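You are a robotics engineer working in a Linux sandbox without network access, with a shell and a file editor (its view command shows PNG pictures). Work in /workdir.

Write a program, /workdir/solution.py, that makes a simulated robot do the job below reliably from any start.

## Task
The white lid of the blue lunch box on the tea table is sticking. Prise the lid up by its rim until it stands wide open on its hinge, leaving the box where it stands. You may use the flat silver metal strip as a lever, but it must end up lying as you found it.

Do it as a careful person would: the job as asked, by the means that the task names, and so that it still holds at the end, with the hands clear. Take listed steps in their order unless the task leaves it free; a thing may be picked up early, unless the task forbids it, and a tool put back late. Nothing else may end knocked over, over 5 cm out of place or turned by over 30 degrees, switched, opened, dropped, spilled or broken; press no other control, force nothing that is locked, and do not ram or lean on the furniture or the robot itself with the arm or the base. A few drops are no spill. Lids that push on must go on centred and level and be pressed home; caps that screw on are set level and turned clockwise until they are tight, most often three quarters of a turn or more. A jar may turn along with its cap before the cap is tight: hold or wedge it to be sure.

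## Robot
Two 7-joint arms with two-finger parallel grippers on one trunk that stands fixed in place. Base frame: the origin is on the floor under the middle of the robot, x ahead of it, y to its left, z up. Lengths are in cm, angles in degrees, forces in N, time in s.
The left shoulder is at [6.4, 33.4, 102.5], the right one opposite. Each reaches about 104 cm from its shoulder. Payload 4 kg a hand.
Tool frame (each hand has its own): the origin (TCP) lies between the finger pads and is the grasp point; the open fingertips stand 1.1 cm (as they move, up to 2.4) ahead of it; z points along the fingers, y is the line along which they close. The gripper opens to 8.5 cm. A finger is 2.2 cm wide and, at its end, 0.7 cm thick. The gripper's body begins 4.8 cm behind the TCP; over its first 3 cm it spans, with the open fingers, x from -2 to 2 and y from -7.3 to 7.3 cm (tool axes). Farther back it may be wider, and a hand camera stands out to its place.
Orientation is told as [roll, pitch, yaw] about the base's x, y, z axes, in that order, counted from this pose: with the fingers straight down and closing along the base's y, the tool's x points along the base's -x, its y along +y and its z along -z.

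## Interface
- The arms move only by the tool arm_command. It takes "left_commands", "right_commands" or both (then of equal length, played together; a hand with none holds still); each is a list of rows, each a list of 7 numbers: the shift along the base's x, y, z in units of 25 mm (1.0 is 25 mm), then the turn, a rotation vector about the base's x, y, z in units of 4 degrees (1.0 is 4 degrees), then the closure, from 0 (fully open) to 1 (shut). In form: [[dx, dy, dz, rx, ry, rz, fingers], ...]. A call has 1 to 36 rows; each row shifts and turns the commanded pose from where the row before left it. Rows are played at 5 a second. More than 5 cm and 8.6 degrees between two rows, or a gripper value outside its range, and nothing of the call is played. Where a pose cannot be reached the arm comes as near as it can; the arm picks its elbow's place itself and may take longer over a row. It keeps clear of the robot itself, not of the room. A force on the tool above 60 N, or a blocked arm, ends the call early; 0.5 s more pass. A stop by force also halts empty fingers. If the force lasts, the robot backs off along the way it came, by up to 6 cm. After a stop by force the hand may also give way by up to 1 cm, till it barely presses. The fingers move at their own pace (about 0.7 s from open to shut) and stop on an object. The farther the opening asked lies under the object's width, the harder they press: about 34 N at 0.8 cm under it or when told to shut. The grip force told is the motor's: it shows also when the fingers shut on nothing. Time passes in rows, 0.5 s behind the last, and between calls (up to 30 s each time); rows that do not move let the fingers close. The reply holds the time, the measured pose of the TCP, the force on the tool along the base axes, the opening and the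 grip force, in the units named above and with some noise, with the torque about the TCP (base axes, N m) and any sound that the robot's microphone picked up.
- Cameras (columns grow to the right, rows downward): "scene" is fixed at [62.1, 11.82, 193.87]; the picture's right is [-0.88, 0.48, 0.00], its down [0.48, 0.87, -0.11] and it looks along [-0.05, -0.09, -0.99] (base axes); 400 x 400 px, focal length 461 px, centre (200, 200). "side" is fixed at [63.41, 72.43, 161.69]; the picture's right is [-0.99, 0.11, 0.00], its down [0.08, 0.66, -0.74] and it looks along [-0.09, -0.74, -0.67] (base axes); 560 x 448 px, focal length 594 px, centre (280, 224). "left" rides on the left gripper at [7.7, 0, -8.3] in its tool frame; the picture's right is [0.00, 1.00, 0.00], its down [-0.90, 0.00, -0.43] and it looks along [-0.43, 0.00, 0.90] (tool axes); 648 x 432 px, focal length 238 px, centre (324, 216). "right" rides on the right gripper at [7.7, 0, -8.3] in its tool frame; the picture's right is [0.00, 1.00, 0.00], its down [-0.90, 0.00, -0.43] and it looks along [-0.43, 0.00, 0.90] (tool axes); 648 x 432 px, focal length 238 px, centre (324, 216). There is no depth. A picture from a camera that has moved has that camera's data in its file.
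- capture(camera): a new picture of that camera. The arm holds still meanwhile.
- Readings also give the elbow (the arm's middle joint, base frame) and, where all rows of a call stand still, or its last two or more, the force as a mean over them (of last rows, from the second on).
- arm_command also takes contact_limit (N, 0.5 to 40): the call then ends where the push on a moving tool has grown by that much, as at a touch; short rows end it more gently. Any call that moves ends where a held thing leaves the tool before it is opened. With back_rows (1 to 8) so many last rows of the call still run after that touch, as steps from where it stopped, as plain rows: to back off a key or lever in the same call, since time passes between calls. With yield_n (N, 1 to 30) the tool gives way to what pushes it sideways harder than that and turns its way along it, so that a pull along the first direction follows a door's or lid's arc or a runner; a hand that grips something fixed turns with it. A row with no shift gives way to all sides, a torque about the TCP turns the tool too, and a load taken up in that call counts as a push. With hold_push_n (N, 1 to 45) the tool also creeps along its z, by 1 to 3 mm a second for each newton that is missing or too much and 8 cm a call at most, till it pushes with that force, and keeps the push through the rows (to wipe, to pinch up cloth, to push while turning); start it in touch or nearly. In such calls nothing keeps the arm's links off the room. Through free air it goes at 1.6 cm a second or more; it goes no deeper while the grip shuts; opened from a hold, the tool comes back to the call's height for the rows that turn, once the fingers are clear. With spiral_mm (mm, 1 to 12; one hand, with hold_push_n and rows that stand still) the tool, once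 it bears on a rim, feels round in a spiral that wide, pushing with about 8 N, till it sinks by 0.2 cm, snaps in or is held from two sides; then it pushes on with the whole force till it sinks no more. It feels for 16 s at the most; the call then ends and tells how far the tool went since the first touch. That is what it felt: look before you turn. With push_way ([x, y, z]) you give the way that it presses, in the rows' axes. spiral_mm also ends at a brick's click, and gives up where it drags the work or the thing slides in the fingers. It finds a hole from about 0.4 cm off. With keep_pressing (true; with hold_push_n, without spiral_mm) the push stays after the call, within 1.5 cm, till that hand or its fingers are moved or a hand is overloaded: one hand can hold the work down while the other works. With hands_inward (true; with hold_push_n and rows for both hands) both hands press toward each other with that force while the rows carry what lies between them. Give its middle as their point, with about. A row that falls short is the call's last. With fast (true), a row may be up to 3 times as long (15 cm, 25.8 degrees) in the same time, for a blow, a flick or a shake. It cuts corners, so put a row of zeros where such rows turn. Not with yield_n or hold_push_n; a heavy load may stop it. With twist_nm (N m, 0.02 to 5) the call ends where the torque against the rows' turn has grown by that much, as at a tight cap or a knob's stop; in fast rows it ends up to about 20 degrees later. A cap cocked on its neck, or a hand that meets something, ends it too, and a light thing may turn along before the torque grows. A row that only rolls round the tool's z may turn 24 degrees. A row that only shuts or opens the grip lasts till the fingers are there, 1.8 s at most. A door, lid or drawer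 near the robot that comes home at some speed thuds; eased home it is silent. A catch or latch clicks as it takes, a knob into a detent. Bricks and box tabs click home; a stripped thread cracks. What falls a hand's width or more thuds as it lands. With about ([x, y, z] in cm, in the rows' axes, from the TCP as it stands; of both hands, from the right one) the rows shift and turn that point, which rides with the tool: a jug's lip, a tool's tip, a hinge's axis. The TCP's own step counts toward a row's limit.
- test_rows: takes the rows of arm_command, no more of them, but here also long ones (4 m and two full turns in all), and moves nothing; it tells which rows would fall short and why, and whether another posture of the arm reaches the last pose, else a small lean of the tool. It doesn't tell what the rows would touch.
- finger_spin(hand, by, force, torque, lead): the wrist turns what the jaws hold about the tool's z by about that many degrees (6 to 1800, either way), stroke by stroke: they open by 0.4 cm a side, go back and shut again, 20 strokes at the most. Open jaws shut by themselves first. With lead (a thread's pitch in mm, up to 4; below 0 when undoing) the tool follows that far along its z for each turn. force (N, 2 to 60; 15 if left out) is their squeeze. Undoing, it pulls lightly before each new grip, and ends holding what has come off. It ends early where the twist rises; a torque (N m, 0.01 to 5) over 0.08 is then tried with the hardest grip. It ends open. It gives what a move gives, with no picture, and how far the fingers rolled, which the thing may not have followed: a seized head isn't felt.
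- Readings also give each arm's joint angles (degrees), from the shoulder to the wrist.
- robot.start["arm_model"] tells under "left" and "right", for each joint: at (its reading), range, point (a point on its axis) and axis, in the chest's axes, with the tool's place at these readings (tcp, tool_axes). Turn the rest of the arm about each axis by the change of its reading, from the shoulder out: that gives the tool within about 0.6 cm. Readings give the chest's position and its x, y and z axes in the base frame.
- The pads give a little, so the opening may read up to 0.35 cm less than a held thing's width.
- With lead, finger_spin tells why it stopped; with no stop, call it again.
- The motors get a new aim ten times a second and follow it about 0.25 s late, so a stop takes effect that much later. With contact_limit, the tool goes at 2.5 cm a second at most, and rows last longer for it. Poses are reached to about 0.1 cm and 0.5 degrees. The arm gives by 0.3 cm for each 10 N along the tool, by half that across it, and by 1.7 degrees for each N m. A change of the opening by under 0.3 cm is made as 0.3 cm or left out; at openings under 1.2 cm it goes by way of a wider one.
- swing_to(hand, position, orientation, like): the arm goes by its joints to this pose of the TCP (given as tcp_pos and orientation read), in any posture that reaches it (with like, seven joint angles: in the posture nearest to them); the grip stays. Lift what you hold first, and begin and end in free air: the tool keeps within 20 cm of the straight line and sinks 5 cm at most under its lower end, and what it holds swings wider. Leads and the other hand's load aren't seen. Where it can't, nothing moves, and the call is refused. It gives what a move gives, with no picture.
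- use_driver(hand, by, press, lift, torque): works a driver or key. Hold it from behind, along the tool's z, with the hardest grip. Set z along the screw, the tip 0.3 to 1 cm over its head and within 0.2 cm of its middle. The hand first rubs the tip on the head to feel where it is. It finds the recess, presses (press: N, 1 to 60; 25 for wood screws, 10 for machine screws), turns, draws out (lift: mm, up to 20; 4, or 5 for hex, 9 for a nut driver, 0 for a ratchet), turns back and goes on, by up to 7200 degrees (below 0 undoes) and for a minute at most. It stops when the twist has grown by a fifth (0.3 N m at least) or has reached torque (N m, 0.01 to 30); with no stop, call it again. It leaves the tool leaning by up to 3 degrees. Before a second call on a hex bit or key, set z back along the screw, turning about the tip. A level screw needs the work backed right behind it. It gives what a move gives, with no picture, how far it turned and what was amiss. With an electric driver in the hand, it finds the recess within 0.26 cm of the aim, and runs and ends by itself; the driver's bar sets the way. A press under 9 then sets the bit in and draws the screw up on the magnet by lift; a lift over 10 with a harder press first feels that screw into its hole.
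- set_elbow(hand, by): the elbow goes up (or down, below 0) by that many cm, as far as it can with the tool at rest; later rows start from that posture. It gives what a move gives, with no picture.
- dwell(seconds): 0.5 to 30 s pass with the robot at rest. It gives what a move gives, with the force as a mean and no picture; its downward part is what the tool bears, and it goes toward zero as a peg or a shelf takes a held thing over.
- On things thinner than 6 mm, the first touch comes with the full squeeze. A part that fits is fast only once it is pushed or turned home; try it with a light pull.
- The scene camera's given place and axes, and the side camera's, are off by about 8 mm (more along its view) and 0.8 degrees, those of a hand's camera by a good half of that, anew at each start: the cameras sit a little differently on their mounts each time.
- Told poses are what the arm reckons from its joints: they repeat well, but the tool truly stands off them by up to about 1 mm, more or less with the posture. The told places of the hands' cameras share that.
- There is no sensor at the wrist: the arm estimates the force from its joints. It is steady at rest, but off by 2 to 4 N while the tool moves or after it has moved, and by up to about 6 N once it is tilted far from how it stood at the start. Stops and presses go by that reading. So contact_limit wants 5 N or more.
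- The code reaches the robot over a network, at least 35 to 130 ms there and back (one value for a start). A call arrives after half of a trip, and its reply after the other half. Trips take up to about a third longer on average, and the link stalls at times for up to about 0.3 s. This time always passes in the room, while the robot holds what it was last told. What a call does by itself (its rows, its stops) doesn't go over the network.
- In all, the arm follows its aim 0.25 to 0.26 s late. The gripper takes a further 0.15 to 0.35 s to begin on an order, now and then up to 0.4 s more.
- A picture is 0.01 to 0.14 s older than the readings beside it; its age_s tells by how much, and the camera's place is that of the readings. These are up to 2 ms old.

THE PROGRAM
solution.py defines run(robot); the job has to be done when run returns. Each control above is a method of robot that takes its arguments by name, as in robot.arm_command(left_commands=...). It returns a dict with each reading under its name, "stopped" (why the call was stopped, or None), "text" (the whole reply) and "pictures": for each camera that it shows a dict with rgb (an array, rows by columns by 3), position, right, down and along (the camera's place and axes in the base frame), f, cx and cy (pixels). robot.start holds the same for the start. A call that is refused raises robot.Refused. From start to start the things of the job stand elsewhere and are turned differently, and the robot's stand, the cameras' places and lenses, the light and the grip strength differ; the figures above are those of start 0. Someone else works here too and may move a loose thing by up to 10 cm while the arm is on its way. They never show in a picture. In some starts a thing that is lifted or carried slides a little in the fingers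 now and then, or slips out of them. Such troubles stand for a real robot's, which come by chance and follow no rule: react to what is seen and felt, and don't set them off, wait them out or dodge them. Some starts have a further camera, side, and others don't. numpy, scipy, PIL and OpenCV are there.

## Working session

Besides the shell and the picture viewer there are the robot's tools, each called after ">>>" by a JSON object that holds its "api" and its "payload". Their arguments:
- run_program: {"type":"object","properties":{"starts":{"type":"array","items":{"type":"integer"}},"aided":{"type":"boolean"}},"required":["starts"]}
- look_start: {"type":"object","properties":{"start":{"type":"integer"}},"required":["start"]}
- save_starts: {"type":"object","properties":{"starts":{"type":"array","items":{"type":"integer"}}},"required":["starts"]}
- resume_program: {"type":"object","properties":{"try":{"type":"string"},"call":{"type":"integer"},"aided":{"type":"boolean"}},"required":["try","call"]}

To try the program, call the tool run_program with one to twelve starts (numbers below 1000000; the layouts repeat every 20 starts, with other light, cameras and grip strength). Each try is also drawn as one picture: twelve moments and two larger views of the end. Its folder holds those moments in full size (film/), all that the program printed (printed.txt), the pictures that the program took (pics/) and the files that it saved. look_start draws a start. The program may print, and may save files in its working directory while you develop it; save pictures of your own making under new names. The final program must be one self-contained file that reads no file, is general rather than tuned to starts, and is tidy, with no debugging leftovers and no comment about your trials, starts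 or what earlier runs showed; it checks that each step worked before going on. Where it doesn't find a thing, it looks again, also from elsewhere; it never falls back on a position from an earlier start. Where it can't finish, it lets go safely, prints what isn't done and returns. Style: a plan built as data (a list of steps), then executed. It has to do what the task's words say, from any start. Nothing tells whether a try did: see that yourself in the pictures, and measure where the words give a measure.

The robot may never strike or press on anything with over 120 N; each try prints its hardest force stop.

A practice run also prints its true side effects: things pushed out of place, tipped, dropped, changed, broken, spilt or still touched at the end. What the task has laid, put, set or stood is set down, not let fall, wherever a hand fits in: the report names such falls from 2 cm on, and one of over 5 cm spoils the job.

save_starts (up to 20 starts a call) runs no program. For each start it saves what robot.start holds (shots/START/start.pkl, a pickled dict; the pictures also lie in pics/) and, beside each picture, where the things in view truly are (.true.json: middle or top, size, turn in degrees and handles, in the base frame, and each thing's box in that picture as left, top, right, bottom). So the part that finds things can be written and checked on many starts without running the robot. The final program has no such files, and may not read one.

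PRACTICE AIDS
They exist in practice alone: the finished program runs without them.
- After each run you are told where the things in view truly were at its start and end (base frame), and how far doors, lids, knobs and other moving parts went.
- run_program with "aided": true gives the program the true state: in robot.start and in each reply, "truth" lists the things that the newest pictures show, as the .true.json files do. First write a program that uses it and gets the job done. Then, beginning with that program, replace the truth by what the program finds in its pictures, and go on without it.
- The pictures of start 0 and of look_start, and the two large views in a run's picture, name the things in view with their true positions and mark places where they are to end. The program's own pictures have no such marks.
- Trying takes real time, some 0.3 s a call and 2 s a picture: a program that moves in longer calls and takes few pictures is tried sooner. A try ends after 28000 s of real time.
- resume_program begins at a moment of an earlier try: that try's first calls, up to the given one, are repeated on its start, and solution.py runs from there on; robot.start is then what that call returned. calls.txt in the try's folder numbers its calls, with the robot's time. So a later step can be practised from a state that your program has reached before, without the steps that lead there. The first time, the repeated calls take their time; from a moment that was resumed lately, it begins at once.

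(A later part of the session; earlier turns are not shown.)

>>> {"api": "run_program", "payload": {"starts": [73110,73111,73112,73113,73114,73115,73116,73117,73118,73119]}}

```text
start 73110: the program ran to its end; ended at 56 s after 36 calls; force stops 0; side effects: none; picture: runs/042_start73110/film.png
truly, at the start (base frame, cm): lunch box lid middle [73.8, 1.0, 93.2], turned to -0.0 degrees (shut 0.0, open 120.0); short track offcut middle [74.6, 25.6, 88.6], turned 129.0 degrees
truly, at the end (base frame, cm): lunch box lid middle [83.9, 1.0, 98.4], turned to 120.0 degrees (shut 0.0, open 120.0); short track offcut middle [74.6, 25.6, 88.6], turned 129.0 degrees; kettle switch middle [66.1, 41.3, 91.8], turned to 0.0 degrees (shut 0.0, open 14.0); kettle lid middle [75.9, 46.5, 109.5], turned to -0.0 degrees (shut 0.0, open 82.0); lunch box middle [73.9, 1.0, 90.4], turned -90.0 degrees; kettle middle [75.8, 43.7, 99.4], turned -90.0 degrees; kettle base middle [75.8, 46.8, 89.1], turned -90.0 degrees; microwave door middle [67.6, -41.4, 102.1], turned to 0.0 degrees (shut 0.0, open 100.0)
truly, parts that move: lunch box lid turns from 0 (shut) to 120 (open) degrees: -0 at the start, -0 to 120 on the way, 120 at the end; kettle switch turns from 0 (shut) to 14 (open) degrees: 0 at the start, 0 to 0 on the way, 0 at the end; kettle lid turns from 0 (shut) to 82 (open) degrees: -0 at the start, -0 to -0 on the way, -0 at the end; microwave door turns from 0 (shut) to 100 (open) degrees: 0 at the start, 0 to 0 on the way, 0 at the end; microwave turntable turns from 0 (shut) to 90 (open) degrees: 0 at the start, 0 to 0 on the way, 0 at the end
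The lid stands at about 122 degrees; the box moved 0.3 cm and turned 0 degrees.

start 73111: the program ran to its end; ended at 54 s after 36 calls; force stops 0; side effects: none; picture: runs/042_start73111/film.png
truly, at the start (base frame, cm): lunch box lid middle [73.8, -4.0, 93.2], turned to -0.0 degrees (shut 0.0, open 120.0); short track offcut middle [64.0, 17.7, 88.6], turned -150.0 degrees
truly, at the end (base frame, cm): lunch box lid middle [83.9, -4.0, 98.4], turned to 120.0 degrees (shut 0.0, open 120.0); short track offcut middle [64.0, 17.7, 88.6], turned -150.0 degrees; kettle switch middle [66.1, 36.3, 91.8], turned to 0.0 degrees (shut 0.0, open 14.0); kettle lid middle [75.9, 41.5, 109.5], turned to -0.0 degrees (shut 0.0, open 82.0); lunch box middle [73.9, -4.0, 90.4], turned -90.0 degrees; kettle middle [75.8, 38.7, 99.4], turned -90.0 degrees; kettle base middle [75.8, 41.8, 89.1], turned -90.0 degrees; microwave door middle [67.6, -46.4, 102.1], turned to 0.0 degrees (shut 0.0, open 100.0)
truly, parts that move: lunch box lid turns from 0 (shut) to 120 (open) degrees: -0 at the start, -0 to 120 on the way, 120 at the end; microwave door turns from 0 (shut) to 100 (open) degrees: 0 at the start, 0 to 0 on the way, 0 at the end; kettle switch turns from 0 (shut) to 14 (open) degrees: 0 at the start, 0 to 0 on the way, 0 at the end; kettle lid turns from 0 (shut) to 82 (open) degrees: -0 at the start, -0 to -0 on the way, -0 at the end; microwave turntable turns from 0 (shut) to 90 (open) degrees: 0 at the start, 0 to 0 on the way, 0 at the end
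The lid stands at about 119 degrees; the box moved 0.3 cm and turned 0 degrees.

start 73112: the program ran to its end; ended at 54 s after 36 calls; force stops 0; side effects: none; picture: runs/042_start73112/film.png
truly, at the start (base frame, cm): lunch box lid middle [73.8, 1.0, 93.2], turned to -0.0 degrees (shut 0.0, open 120.0); short track offcut middle [99.0, 32.4, 88.6], turned -55.0 degrees; microwave door middle [67.6, -41.4, 102.1], turned to 0.0 degrees (shut 0.0, open 100.0)
truly, at the end (base frame, cm): lunch box lid middle [84.0, 0.9, 98.4], turned to 120.0 degrees (shut 0.0, open 120.0); short track offcut middle [99.0, 32.4, 88.6], turned -55.0 degrees; kettle switch middle [66.1, 41.3, 91.8], turned to 0.0 degrees (shut 0.0, open 14.0); kettle lid middle [75.9, 46.5, 109.5], turned to -0.0 degrees (shut 0.0, open 82.0); lunch box middle [74.0, 0.9, 90.4], turned -90.0 degrees; kettle middle [75.8, 43.7, 99.4], turned -90.0 degrees; kettle base middle [75.8, 46.8, 89.1], turned -90.0 degrees; microwave door middle [67.6, -41.4, 102.1], turned to 0.0 degrees (shut 0.0, open 100.0)
truly, parts that move: lunch box lid turns from 0 (shut) to 120 (open) degrees: -0 at the start, -0 to 120 on the way, 120 at the end; microwave door turns from 0 (shut) to 100 (open) degrees: 0 at the start, 0 to 0 on the way, 0 at the end; kettle switch turns from 0 (shut) to 14 (open) degrees: 0 at the start, 0 to 0 on the way, 0 at the end; kettle lid turns from 0 (shut) to 82 (open) degrees: -0 at the start, -0 to -0 on the way, -0 at the end; microwave turntable turns from 0 (shut) to 90 (open) degrees: 0 at the start, 0 to 0 on the way, 0 at the end
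The lid stands at about 119 degrees; the box moved 0.5 cm and turned 0 degrees.

start 73113: the program ran to its end; ended at 52 s after 36 calls; force stops 0; side effects: none; picture: runs/042_start73113/film.png
truly, at the start (base frame, cm): lunch box lid middle [73.8, 1.0, 93.2], turned to -0.0 degrees (shut 0.0, open 120.0); short track offcut middle [61.1, 31.0, 88.6], turned 169.0 degrees
truly, at the end (base frame, cm): lunch box lid middle [84.3, 0.9, 98.4], turned to 120.0 degrees (shut 0.0, open 120.0); short track offcut middle [61.1, 31.0, 88.6], turned 169.0 degrees; kettle switch middle [66.1, 41.3, 91.8], turned to 0.0 degrees (shut 0.0, open 14.0); kettle lid middle [75.9, 46.5, 109.5], turned to -0.0 degrees (shut 0.0, open 82.0); kettle middle [75.8, 43.7, 99.4], turned -90.0 degrees; lunch box middle [74.3, 0.9, 90.4], turned -90.0 degrees; kettle base middle [75.8, 46.8, 89.1], turned -90.0 degrees; microwave door middle [67.6, -41.4, 102.1], turned to 0.0 degrees (shut 0.0, open 100.0)
truly, parts that move: lunch box lid turns from 0 (shut) to 120 (open) degrees: -0 at the start, -0 to 120 on the way, 120 at the end; microwave door turns from 0 (shut) to 100 (open) degrees: 0 at the start, 0 to 0 on the way, 0 at the end; kettle switch turns from 0 (shut) to 14 (open) degrees: 0 at the start, 0 to 0 on the way, 0 at the end; kettle lid turns from 0 (shut) to 82 (open) degrees: -0 at the start, -0 to -0 on the way, -0 at the end; microwave turntable turns from 0 (shut) to 90 (open) degrees: 0 at the start, 0 to 0 on the way, 0 at the end
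The lid stands at about 125 degrees; the box moved 0.3 cm and turned 0 degrees.

start 73114: the program ran to its end; ended at 55 s after 36 calls; force stops 0; side effects: none; picture: runs/042_start73114/film.png
truly, at the start (base frame, cm): lunch box lid middle [68.8, 6.0, 93.2], turned to -0.0 degrees (shut 0.0, open 120.0); short track offcut middle [95.1, 10.0, 88.6], turned 26.0 degrees; microwave door middle [62.6, -36.4, 102.1], turned to 0.0 degrees (shut 0.0, open 100.0)
truly, at the end (base frame, cm): lunch box lid middle [79.1, 6.4, 98.4], turned to 120.0 degrees (shut 0.0, open 120.0); short track offcut middle [95.1, 10.0, 88.6], turned 26.0 degrees; kettle switch middle [61.1, 46.3, 91.8], turned to 0.0 degrees (shut 0.0, open 14.0); kettle lid middle [70.9, 51.5, 109.5], turned to -0.0 degrees (shut 0.0, open 82.0); kettle middle [70.8, 48.7, 99.4], turned -90.0 degrees; lunch box middle [69.1, 6.3, 90.4], turned -89.0 degrees; kettle base middle [70.8, 51.8, 89.1], turned -90.0 degrees; microwave door middle [62.6, -36.4, 102.1], turned to 0.0 degrees (shut 0.0, open 100.0)
truly, parts that move: lunch box lid turns from 0 (shut) to 120 (open) degrees: -0 at the start, -0 to 120 on the way, 120 at the end; microwave door turns from 0 (shut) to 100 (open) degrees: 0 at the start, 0 to 0 on the way, 0 at the end; kettle switch turns from 0 (shut) to 14 (open) degrees: 0 at the start, 0 to 0 on the way, 0 at the end; kettle lid turns from 0 (shut) to 82 (open) degrees: -0 at the start, -0 to -0 on the way, -0 at the end; microwave turntable turns from 0 (shut) to 90 (open) degrees: 0 at the start, 0 to 0 on the way, 0 at the end
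The lid stands at about 121 degrees; the box moved 0.3 cm and turned 1 degrees.

start 73115: the program ran to its end; ended at 54 s after 36 calls; force stops 0; side effects: none; picture: runs/042_start73115/film.png
truly, at the start (base frame, cm): lunch box lid middle [68.8, 1.0, 93.2], turned to -0.0 degrees (shut 0.0, open 120.0); short track offcut middle [92.4, 31.5, 88.6], turned 8.0 degrees; microwave door middle [62.6, -41.4, 102.1], turned to 0.0 degrees (shut 0.0, open 100.0)
truly, at the end (base frame, cm): lunch box lid middle [78.9, 0.4, 98.4], turned to 120.0 degrees (shut 0.0, open 120.0); short track offcut middle [92.4, 31.5, 88.6], turned 8.0 degrees; kettle switch middle [61.1, 41.3, 91.8], turned to 0.0 degrees (shut 0.0, open 14.0); kettle lid middle [70.9, 46.5, 109.5], turned to -0.0 degrees (shut 0.0, open 82.0); kettle middle [70.8, 43.7, 99.4], turned -90.0 degrees; lunch box middle [69.0, 0.8, 90.4], turned -92.0 degrees; kettle base middle [70.8, 46.8, 89.1], turned -90.0 degrees; microwave door middle [62.6, -41.4, 102.1], turned to 0.0 degrees (shut 0.0, open 100.0)
truly, parts that move: lunch box lid turns from 0 (shut) to 120 (open) degrees: -0 at the start, -0 to 120 on the way, 120 at the end; microwave door turns from 0 (shut) to 100 (open) degrees: 0 at the start, 0 to 0 on the way, 0 at the end; kettle switch turns from 0 (shut) to 14 (open) degrees: 0 at the start, 0 to 0 on the way, 0 at the end; kettle lid turns from 0 (shut) to 82 (open) degrees: -0 at the start, -0 to -0 on the way, -0 at the end; microwave turntable turns from 0 (shut) to 90 (open) degrees: 0 at the start, 0 to 0 on the way, 0 at the end
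The lid stands at about 124 degrees; the box moved 0.2 cm and turned 2 degrees.

start 73116: the program ran to its end; ended at 55 s after 36 calls; force stops 0; side effects: none; picture: runs/042_start73116/film.png
truly, at the start (base frame, cm): lunch box lid middle [73.8, 1.0, 93.2], turned to -0.0 degrees (shut 0.0, open 120.0); short track offcut middle [94.2, 31.9, 88.6], turned 127.0 degrees
truly, at the end (base frame, cm): lunch box lid middle [84.1, 0.8, 98.4], turned to 120.0 degrees (shut 0.0, open 120.0); short track offcut middle [94.2, 31.9, 88.6], turned 127.0 degrees; kettle switch middle [66.1, 41.3, 91.8], turned to 0.0 degrees (shut 0.0, open 14.0); kettle lid middle [75.9, 46.5, 109.5], turned to -0.0 degrees (shut 0.0, open 82.0); lunch box middle [74.1, 0.9, 90.4], turned -90.0 degrees; kettle middle [75.8, 43.7, 99.4], turned -90.0 degrees; kettle base middle [75.8, 46.8, 89.1], turned -90.0 degrees; microwave door middle [67.6, -41.4, 102.1], turned to 0.0 degrees (shut 0.0, open 100.0)
truly, parts that move: lunch box lid turns from 0 (shut) to 120 (open) degrees: -0 at the start, -0 to 120 on the way, 120 at the end; kettle switch turns from 0 (shut) to 14 (open) degrees: 0 at the start, 0 to 0 on the way, 0 at the end; kettle lid turns from 0 (shut) to 82 (open) degrees: -0 at the start, -0 to -0 on the way, -0 at the end; microwave door turns from 0 (shut) to 100 (open) degrees: 0 at the start, 0 to 0 on the way, 0 at the end; microwave turntable turns from 0 (shut) to 90 (open) degrees: 0 at the start, 0 to 0 on the way, 0 at the end
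The lid stands at about 124 degrees; the box moved 0.4 cm and turned 0 degrees.

start 73117: the program ran to its end; ended at 54 s after 36 calls; force stops 0; side effects: none; picture: runs/042_start73117/film.png
truly, at the start (base frame, cm): lunch box lid middle [73.8, -4.0, 93.2], turned to -0.0 degrees (shut 0.0, open 120.0); short track offcut middle [57.9, 20.3, 88.6], turned -99.0 degrees
truly, at the end (base frame, cm): lunch box lid middle [83.9, -4.2, 98.4], turned to 120.0 degrees (shut 0.0, open 120.0); short track offcut middle [57.9, 20.3, 88.6], turned -99.0 degrees; kettle switch middle [66.1, 36.3, 91.8], turned to 0.0 degrees (shut 0.0, open 14.0); kettle lid middle [75.9, 41.5, 109.5], turned to -0.0 degrees (shut 0.0, open 82.0); kettle middle [75.8, 38.7, 99.4], turned -90.0 degrees; lunch box middle [73.9, -4.0, 90.4], turned -91.0 degrees; kettle base middle [75.8, 41.8, 89.1], turned -90.0 degrees; microwave door middle [67.6, -46.4, 102.1], turned to 0.0 degrees (shut 0.0, open 100.0)
truly, parts that move: lunch box lid turns from 0 (shut) to 120 (open) degrees: -0 at the start, -0 to 120 on the way, 120 at the end; kettle switch turns from 0 (shut) to 14 (open) degrees: 0 at the start, 0 to 0 on the way, 0 at the end; microwave door turns from 0 (shut) to 100 (open) degrees: 0 at the start, 0 to 0 on the way, 0 at the end; kettle lid turns from 0 (shut) to 82 (open) degrees: -0 at the start, -0 to -0 on the way, -0 at the end; microwave turntable turns from 0 (shut) to 90 (open) degrees: 0 at the start, 0 to 0 on the way, 0 at the end
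The lid stands at about 125 degrees; the box moved 0.2 cm and turned 1 degrees.

start 73118: the program ran to its end; ended at 53 s after 36 calls; force stops 0; side effects: none; picture: runs/042_start73118/film.png
truly, at the start (base frame, cm): lunch box lid middle [73.8, 1.0, 93.2], turned to -0.0 degrees (shut 0.0, open 120.0); short track offcut middle [64.8, 16.3, 88.6], turned -170.0 degrees; microwave door middle [67.6, -41.4, 102.1], turned to 0.0 degrees (shut 0.0, open 100.0)
truly, at the end (base frame, cm): lunch box lid middle [83.9, 0.9, 98.4], turned to 120.0 degrees (shut 0.0, open 120.0); short track offcut middle [64.8, 16.3, 88.6], turned -170.0 degrees; kettle switch middle [66.1, 41.3, 91.8], turned to 0.0 degrees (shut 0.0, open 14.0); kettle lid middle [75.9, 46.5, 109.5], turned to -0.0 degrees (shut 0.0, open 82.0); kettle middle [75.8, 43.7, 99.4], turned -90.0 degrees; lunch box middle [74.0, 1.1, 90.4], turned -91.0 degrees; kettle base middle [75.8, 46.8, 89.1], turned -90.0 degrees; microwave door middle [67.6, -41.4, 102.1], turned to 0.0 degrees (shut 0.0, open 100.0)
truly, parts that move: lunch box lid turns from 0 (shut) to 120 (open) degrees: -0 at the start, -0 to 120 on the way, 120 at the end; microwave door turns from 0 (shut) to 100 (open) degrees: 0 at the start, 0 to 0 on the way, 0 at the end; kettle switch turns from 0 (shut) to 14 (open) degrees: 0 at the start, 0 to 0 on the way, 0 at the end; kettle lid turns from 0 (shut) to 82 (open) degrees: -0 at the start, -0 to -0 on the way, -0 at the end; microwave turntable turns from 0 (shut) to 90 (open) degrees: 0 at the start, 0 to 0 on the way, 0 at the end
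The lid stands at about 125 degrees; the box moved 0.2 cm and turned 1 degrees.

start 73119: the program ran to its end; ended at 55 s after 36 calls; force stops 0; side effects: none; picture: runs/042_start73119/film.png
truly, at the start (base frame, cm): lunch box lid middle [73.8, -4.0, 93.2], turned to -0.0 degrees (shut 0.0, open 120.0); short track offcut middle [62.5, 20.2, 88.6], turned -18.0 degrees
truly, at the end (base frame, cm): lunch box lid middle [84.2, -3.7, 98.4], turned to 120.0 degrees (shut 0.0, open 120.0); short track offcut middle [62.5, 20.2, 88.6], turned -18.0 degrees; kettle switch middle [66.1, 36.3, 91.8], turned to 0.0 degrees (shut 0.0, open 14.0); kettle lid middle [75.9, 41.5, 109.5], turned to -0.0 degrees (shut 0.0, open 82.0); kettle middle [75.8, 38.7, 99.4], turned -90.0 degrees; lunch box middle [74.3, -3.7, 90.4], turned -90.0 degrees; kettle base middle [75.8, 41.8, 89.1], turned -90.0 degrees; microwave door middle [67.6, -46.4, 102.1], turned to 0.0 degrees (shut 0.0, open 100.0)
truly, parts that move: lunch box lid turns from 0 (shut) to 120 (open) degrees: -0 at the start, -0 to 120 on the way, 120 at the end; kettle switch turns from 0 (shut) to 14 (open) degrees: 0 at the start, 0 to 0 on the way, 0 at the end; microwave door turns from 0 (shut) to 100 (open) degrees: 0 at the start, 0 to 0 on the way, 0 at the end; kettle lid turns from 0 (shut) to 82 (open) degrees: -0 at the start, -0 to -0 on the way, -0 at the end; microwave turntable turns from 0 (shut) to 90 (open) degrees: 0 at the start, 0 to 0 on the way, 0 at the end
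The lid stands at about 120 degrees; the box moved 0.4 cm and turned 1 degrees.
```

```bash
cd /workdir && md5sum solution.py dev/v2.py && wc -l solution.py && python -m py_compile solution.py && ls runs | tail -22 && cat runs/042_start73119/printed.txt
```

```text
40aa3c7ab0297e9a71df68ceb66ffc66  solution.py
40aa3c7ab0297e9a71df68ceb66ffc66  dev/v2.py
580 solution.py
040_start342
040_start8
041_start5000
041_start5001
041_start5002
041_start5003
041_start5004
041_start5005
041_start5006
041_start5007
041_start5008
041_start5009
042_start73110
042_start73111
042_start73112
042_start73113
042_start73114
042_start73115
042_start73116
042_start73117
042_start73118
042_start73119
The lid stands at about 120 degrees; the box moved 0.4 cm and turned 1 degrees.
```

View /workdir/runs/042_start73119/film.png

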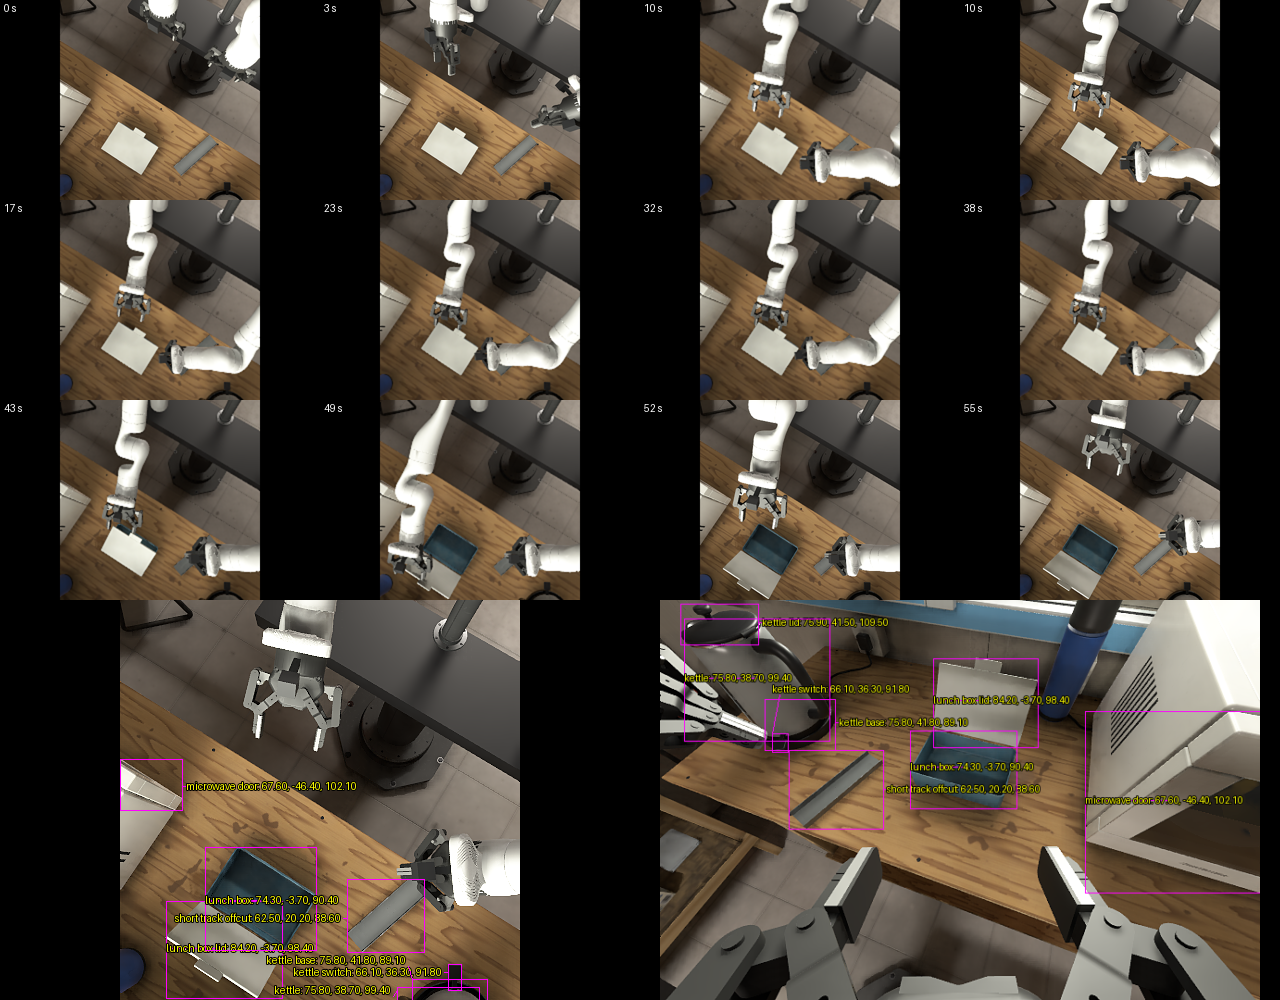

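```bash
cd /workdir && sed -n 1,60p solution.py && echo ... && sed -n 330,580p solution.py; for d in runs/041_* runs/042_*; do echo -n "$d: "; cat $d/printed.txt; done
```

```text
"""Prise the sticking lid of the lunch box up and swing it wide open.

The box is too light to stay down by itself, so the left hand's shut fingers and
the right hand's outer finger clamp it by its side walls. The right hand's other
finger then lies under the tab on the lid's rim, and a roll of that hand levers
the lid free. The same finger carries the tab round the hinge. The metal strip
is not needed and is left alone.

Lengths are in cm, angles in degrees, forces in N. The box's frame has its origin
on the table under the middle of the front wall, X into the box, Y left, Z up.
"""
from collections import namedtuple

import cv2
import numpy as np
from scipy.spatial.transform import Rotation

HANDS = ("left", "right")


def turn(axes, angles):
    return Rotation.from_euler(axes, angles, degrees=True).as_matrix()


def turn_between(old, new):
    """The rotation vector that takes one set of axes to another."""
    return Rotation.from_matrix(new @ old.T).as_rotvec(degrees=True)


def apart(one, other):
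    """The distance and the angle between two poses, each a position and axes."""
    return np.linalg.norm(one[0] - other[0]), np.linalg.norm(turn_between(one[1], other[1]))


# ---------------------------------------------------------------- the box

HINGE_X, HINGE_Z, HALF_WIDTH = 12.5, 4.8, 9.5
# The lid is measured from its hinge: reach toward the tab, Y, and height.
LID_REACH, TAB_REACH, LID_TOP = 12.5, 14.3, 0.6
LID_THICKNESS, TAB_THICKNESS = 0.5, 0.3
OUTLINE = np.array([(0, 9.45), (LID_REACH, 9.45), (LID_REACH, 2.5), (TAB_REACH, 2.5),
                    (TAB_REACH, -2.5), (LID_REACH, -2.5), (LID_REACH, -9.45), (0, -9.45)])
# Lid angles: clear of its catch, staying up by itself, wide open, at its stop.
FREE, STANDING, WIDE_OPEN, STOP = 1.3, 60, 110, 120
MAY_SHIFT, MAY_TURN = 2.0, 10


def on_lid(angle, reach, y, height):
    """Box coordinates of points of the lid when it is open by this angle."""
    c, s = np.cos(np.radians(angle)), np.sin(np.radians(angle))
    return np.stack(np.broadcast_arrays(HINGE_X - reach * c + height * s, y,
                                        HINGE_Z + reach * s + height * c), -1)


def outline_samples(spacing=0.4):
    """Points along the lid's outline, their outward normals and the lid's thickness there."""
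    points, normals = [], []
    for a, b in zip(OUTLINE, np.roll(OUTLINE, -1, 0)):
        length = np.linalg.norm(b - a)
        along = (b - a) / length
...
            axes[i:], points[i:] = swing.apply(axes[i:]), swing.apply(points[i:] - points[i]) + points[i]
            tcp = swing.apply(tcp - points[i]) + points[i]
        jacobian = (np.cross(axes, tcp - points) @ np.array(self.reading["chest axes"])).T
        along = self.pose(hand)[1][:, 2]
        in_joints = jacobian / JOINT_STIFFNESS @ jacobian.T / 100
        return in_joints + TOOL_GIVE * (np.eye(3) + np.outer(along, along))

    def press(self, forces):
        """Aims the hands past where they stand, so far that the arms' give makes these forces."""
        offsets = {hand: self.give(hand) @ force for hand, force in forces.items()}
        share = min(1, DEEPEST_AIM / max(1e-6, *map(np.linalg.norm, offsets.values())))
        return self.play({hand: [(self.pose(hand)[0] + share * offset, self.aim[hand][1])]
                          for hand, offset in offsets.items()}, stride=0.4)

    def relax(self):
        return self.press({hand: np.zeros(3) for hand in HANDS})


# ---------------------------------------------------------------- where the hands go, in the box's frame

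def attitude(heading, tilt, spin):
    """Tool axes for fingers tilted out of the vertical toward a heading, and spun about their own line."""
    return turn("ZYZ", [heading, -tilt, spin]) @ FINGERS_DOWN


def tool_at(position, heading, tilt, spin):
    return np.array(position, float), attitude(heading, tilt, spin)


LEFT_AXES, RIGHT_AXES = attitude(-55, 35, 180), attitude(19, 55, 180)
# Points of the fingertips in the tool's frame: those that bear on the walls, the one that
# lifts the tab, and the one about which the right hand rolls.
LEFT_TIP, RIGHT_TIP = np.array([1.1, 0.6, 2.4]), np.array([1.1, 4.26, 1.1])
LIFTING_TIP, FULCRUM = np.array([1.1, -4.26, 1.1]), np.array([1.1, 5.3, 1.1])
LIFTING_Y, FINGER_SLOPE = -1.9, 36.5


def left_at(x, y, z):
    """The left hand, so far off its place on the left wall."""
    return np.array([2.2 + x, HALF_WIDTH + y, 3.6 + z]) - LEFT_AXES @ LEFT_TIP, LEFT_AXES


def right_at(x, y, z):
    """The right hand, so far off its place on the right wall and under the tab."""
    return np.array([2.2 + x, -HALF_WIDTH + y, 3.85 + z]) - RIGHT_AXES @ RIGHT_TIP, RIGHT_AXES


def under_tab(angle, overlap):
    """The right hand, with its lifting finger so far in under the tab of a lid open by this angle."""
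    slope = np.radians(max(angle, FINGER_SLOPE))
    edge = on_lid(angle, TAB_REACH, LIFTING_Y, LID_TOP - TAB_THICKNESS)
    tip = edge + overlap * np.array([np.cos(slope), 0, -np.sin(slope)])
    return tip - RIGHT_AXES @ LIFTING_TIP, RIGHT_AXES


def in_base(frame, route):
    origin, axes = frame
    return {hand: [(origin + axes @ position, axes @ tool) for position, tool in poses]
            for hand, poses in route.items()}


# Seeing the box before and after the wrists turn over sets the cameras' errors apart from its place.
IN_FRONT = {"left": [tool_at((-18, 20, 28), -35, 45, 60)],
            "right": [tool_at((-18, -14, 28), 25, 45, -50)]}
TURNED_OVER = {"left": [tool_at((-10, 20, 25), -45, 40, 150)],
               "right": [tool_at((-13, -12, 25), 22, 48, -150)]}
ABOVE = {"left": [left_at(0, 2, 12)], "right": [right_at(-5, -1, 12)]}
NEAR = {"left": [left_at(0, 1.8, 4)], "right": [right_at(-4, -1, 4)]}
BESIDE = {"left": [left_at(0, 1.5, 0)], "right": [right_at(-4, -0.8, 0)]}
SEATED = {"left": [left_at(0, 0.8, 0), left_at(0, 0, 0)],
          "right": [right_at(0, -0.8, 0), right_at(0, 0, 0)]}
UNSEATED = {"left": [left_at(0, 2, 0)], "right": [right_at(-0.7, -0.7, 0)]}
LEFT_AWAY = {"left": [left_at(0, 4, 4), left_at(-6, 8, 12)]}
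OVERHEAD = {"right": [(np.array([-2, -5, 32]), RIGHT_AXES)]}
PARKED = {"left": [left_at(-14, 8, 18)], "right": [(np.array([-20, -8, 28]), RIGHT_AXES)]}
# Places to look from while the box has not been found; these are in the base's frame.
LOOKOUTS = [{"left": [tool_at((38, 24, 124), -15, 55, 40)],
             "right": [tool_at((38, -24, 124), 15, 55, -40)]},
            {"left": [tool_at((44, 16, 126), 5, 65, 25)],
             "right": [tool_at((44, -16, 126), -5, 65, -25)]}]


# ---------------------------------------------------------------- the job

CLAMP_WAYS = {"left": np.array([0, -1, -0.45]), "right": np.array([0, 1, 0])}
# One effort for each try at the catch: the forces by which the clamp is built up, the roll, and
# what to add to the call that rolls. The robot's own inward press clamps harder, but less evenly.
EFFORTS = [((8, 16, 22, 26), 10, {}),
           ((8, 16, 22, 26), 13, {}),
           ((8,), 11, {"wait": 11, "hands_inward": True, "hold_push_n": 36})]
GENTLY = {"stride": 0.7, "contact_limit": 12}
ATTEMPTS = 6


class Job:
    """The actions that the plan is made of. Each tells whether it worked."""

    def __init__(self, robot):
        self.robot, self.arms, self.tracker = robot, Arms(robot), Tracker()
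        self.efforts = list(EFFORTS)
        self.done, self.stood = set(), None

    def look(self, cameras=("scene", "left", "right")):
        """Takes in new pictures. Tells whether any of them showed the lid."""
        views = [View(camera, self.robot.capture(camera=camera)["pictures"][camera]) for camera in cameras]
        return sum(self.tracker.see(view) for view in views) > 0

    def go(self, route, **options):
        return self.arms.reach(in_base(self.tracker.frame, route), **options)

    def find(self):
        """Searches the first pictures, then new ones taken from the lookouts."""
        pictures = self.robot.start["pictures"]
        return (any(self.tracker.see(View(name, pictures[name])) for name in CAMERAS if name in pictures)
                or any(self.arms.reach(lookout) and self.look() for lookout in LOOKOUTS))

    def survey(self, route):
        """Measures the box from places that are well clear of it."""
        return self.go(route) and self.look()

    def approach(self, route, tolerance):
        """Comes closer, and checks that the box is surely where the hands took it to be."""
        frame = self.tracker.frame
        if not (self.tracker.doubt < 0.25 and self.go(route, **GENTLY) and self.look(HANDS)):
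            return False
        shift, yaw = apart(frame, self.tracker.frame)
        return shift < tolerance and np.radians(yaw) * HALF_WIDTH < tolerance

    def clamp(self, forces):
        """Builds the clamp up by stages, and settles for one less if an arm cannot hold it."""
        axes = self.tracker.frame[1]
        stages = ({hand: force * axes @ CLAMP_WAYS[hand] for hand in HANDS} for force in forces)
        return all(map(self.arms.press, stages)) or (len(forces) > 1 and self.clamp(forces[:-1]))

    def prise(self):
        """Clamps the box, levers the tab up, lets go, and checks that the lid stays ajar."""
        if not self.efforts:
            return False
        forces, roll, options = self.efforts.pop(0)
        self.stood = self.stood or self.tracker.frame
        axes = self.tracker.frame[1]
        if self.clamp(forces):
            position, tool = level = self.arms.aim["right"]
            rolled = axes @ turn("x", roll) @ axes.T @ tool
            lever = [(position + (tool - rolled) @ FULCRUM, rolled), level]
            self.arms.play({"left": [self.arms.aim["left"]], "right": lever}, swivel=1.01, **options)
        self.tracker.touched(0)
        return (self.arms.relax() and self.go(UNSEATED, stride=0.5, swivel=2)
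                and self.look(("right", "left")) and self.tracker.angle > FREE)

    def carry(self, first, last, overlap):
        """Takes the lifting finger round the hinge."""
        angles = np.linspace(first, last, 2 + int(abs(last - first) / 4))
        done = self.go({"right": [under_tab(angle, overlap) for angle in angles]}, stride=1.1, swivel=3)
        self.tracker.touched(last)
        return done

    def lift(self, angle):
        """Raises the tab part of the way, and checks that the lid comes along and the box does not."""
        frame = self.tracker.frame
        return (self.carry(0, angle, overlap=1.4) and self.look(("right", "left"))
                and self.tracker.angle > angle - 5 and apart(frame, self.tracker.frame)[0] < 1.2)

    def swing(self, angle):
        """Carries the tab on; a lid that stands by itself is met from a little before it."""
        lead = 12 if self.tracker.angle > STANDING else 0
        return self.carry(min(self.tracker.angle, angle) - lead, angle, overlap=1.15)

    def inspect(self, route):
        """Takes the finger off the lid and checks that the lid stays wide open."""
        return self.go(route) and self.look(("right", "scene")) and self.tracker.angle > WIDE_OPEN

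    def let_go(self):
        """Takes the load off, lowers a lid that would fall, draws both hands clear and looks again."""
        if not self.tracker.known:
            return
        self.arms.relax()
        origin, axes = self.tracker.frame
        here = (self.arms.pose("right")[0] - origin) @ axes
        off, angle = min((np.linalg.norm(under_tab(a, 1.15)[0] - here), a) for a in range(STOP + 1))
        if not self.tracker.shut and off < 1.5 and 5 < angle < 85:
            self.carry(angle, 0, overlap=1.15)
        route = {}
        for hand, clear in (("left", (0, 2, 0)), ("right", (-4, -0.7, 0))):
            position, tool = self.arms.pose(hand)
            rise = np.clip(origin[2] + 22 - position[2], 0, 14)
            route[hand] = [(position + axes @ clear, tool), (position + axes @ clear + [0, 0, rise], tool)]
        self.arms.reach(route, stride=1.5)
        self.look()


# After a setback the plan starts over. It leaves out the steps that are done once only, and
# those that are needed only below a lid angle that has been reached.
Step = namedtuple("Step", "aim action arguments below once", defaults=((), np.inf, False))
PLAN = [
    Step("find the lunch box", Job.find, once=True),
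    Step("measure the box from the front", Job.survey, (IN_FRONT,), once=True),
    Step("turn the wrists over", Job.go, (TURNED_OVER,), once=True),
    Step("measure the box from above", Job.survey, (ABOVE,), below=STANDING),
    Step("come near the box", Job.approach, (NEAR, 1.0), below=STANDING),
    Step("come down beside the box", Job.approach, (BESIDE, 0.6), below=STANDING),
    Step("set the fingers on the walls and under the tab", Job.approach, (SEATED, 0.5), below=FREE),
    Step("prise the lid free", Job.prise, below=FREE),
    Step("take the left hand away", Job.go, (LEFT_AWAY,), below=STANDING),
    Step("lift the lid", Job.lift, (28,), below=STANDING),
    Step("swing the lid over", Job.swing, (STOP - 2,), below=WIDE_OPEN),
    Step("see the lid stand wide open", Job.inspect, (OVERHEAD,)),
    Step("take the hands clear", Job.go, (PARKED,)),
]


def attempt(job, action, *arguments):
    try:
        return action(job, *arguments)
    except job.robot.Refused as refusal:
        print(f"A call was refused: {refusal}")
        job.arms.aim_at_rest()
        return False


def first_failure(job):
    """Works through the plan. Gives the step that failed, or None."""
    for step in PLAN:
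        if job.tracker.angle >= step.below or (step.once and step.aim in job.done):
            continue
        if not attempt(job, step.action, *step.arguments):
            return step
        job.done.add(step.aim)
    return None


def report(job):
    shift, yaw = apart(job.stood or job.tracker.frame, job.tracker.frame)
    print(f"The lid stands at about {job.tracker.angle:.0f} degrees; "
          f"the box moved {shift:.1f} cm and turned {yaw:.0f} degrees.")
    if shift > MAY_SHIFT or yaw > MAY_TURN:
        print("Not done as asked: the box did not stay where it stood.")


def run(robot):
    job = Job(robot)
    for _ in range(ATTEMPTS):
        failed = first_failure(job)
        if failed is None:
            report(job)
            return
        print(f"Could not {failed.aim}; letting go.")
        attempt(job, Job.let_go)
        if not job.efforts and job.tracker.angle < FREE:
            break
    print(f"Not done: could not {failed.aim}, nor go on from there.")
runs/041_start5000: The lid stands at about 120 degrees; the box moved 0.6 cm and turned 1 degrees.
runs/041_start5001: The lid stands at about 125 degrees; the box moved 0.5 cm and turned 0 degrees.
runs/041_start5002: The lid stands at about 124 degrees; the box moved 0.1 cm and turned 2 degrees.
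runs/041_start5003: The lid stands at about 125 degrees; the box moved 0.4 cm and turned 0 degrees.
runs/041_start5004: The lid stands at about 124 degrees; the box moved 0.3 cm and turned 1 degrees.
runs/041_start5005: The lid stands at about 120 degrees; the box moved 0.6 cm and turned 1 degrees.
runs/041_start5006: The lid stands at about 124 degrees; the box moved 0.1 cm and turned 1 degrees.
runs/041_start5007: The lid stands at about 124 degrees; the box moved 0.1 cm and turned 1 degrees.
runs/041_start5008: The lid stands at about 123 degrees; the box moved 0.2 cm and turned 1 degrees.
runs/041_start5009: The lid stands at about 124 degrees; the box moved 0.5 cm and turned 0 degrees.
runs/042_start73110: The lid stands at about 122 degrees; the box moved 0.3 cm and turned 0 degrees.
runs/042_start73111: The lid stands at about 119 degrees; the box moved 0.3 cm and turned 0 degrees.
runs/042_start73112: The lid stands at about 119 degrees; the box moved 0.5 cm and turned 0 degrees.
runs/042_start73113: The lid stands at about 125 degrees; the box moved 0.3 cm and turned 0 degrees.
runs/042_start73114: The lid stands at about 121 degrees; the box moved 0.3 cm and turned 1 degrees.
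runs/042_start73115: The lid stands at about 124 degrees; the box moved 0.2 cm and turned 2 degrees.
runs/042_start73116: The lid stands at about 124 degrees; the box moved 0.4 cm and turned 0 degrees.
runs/042_start73117: The lid stands at about 125 degrees; the box moved 0.2 cm and turned 1 degrees.
runs/042_start73118: The lid stands at about 125 degrees; the box moved 0.2 cm and turned 1 degrees.
runs/042_start73119: The lid stands at about 120 degrees; the box moved 0.4 cm and turned 1 degrees.
```

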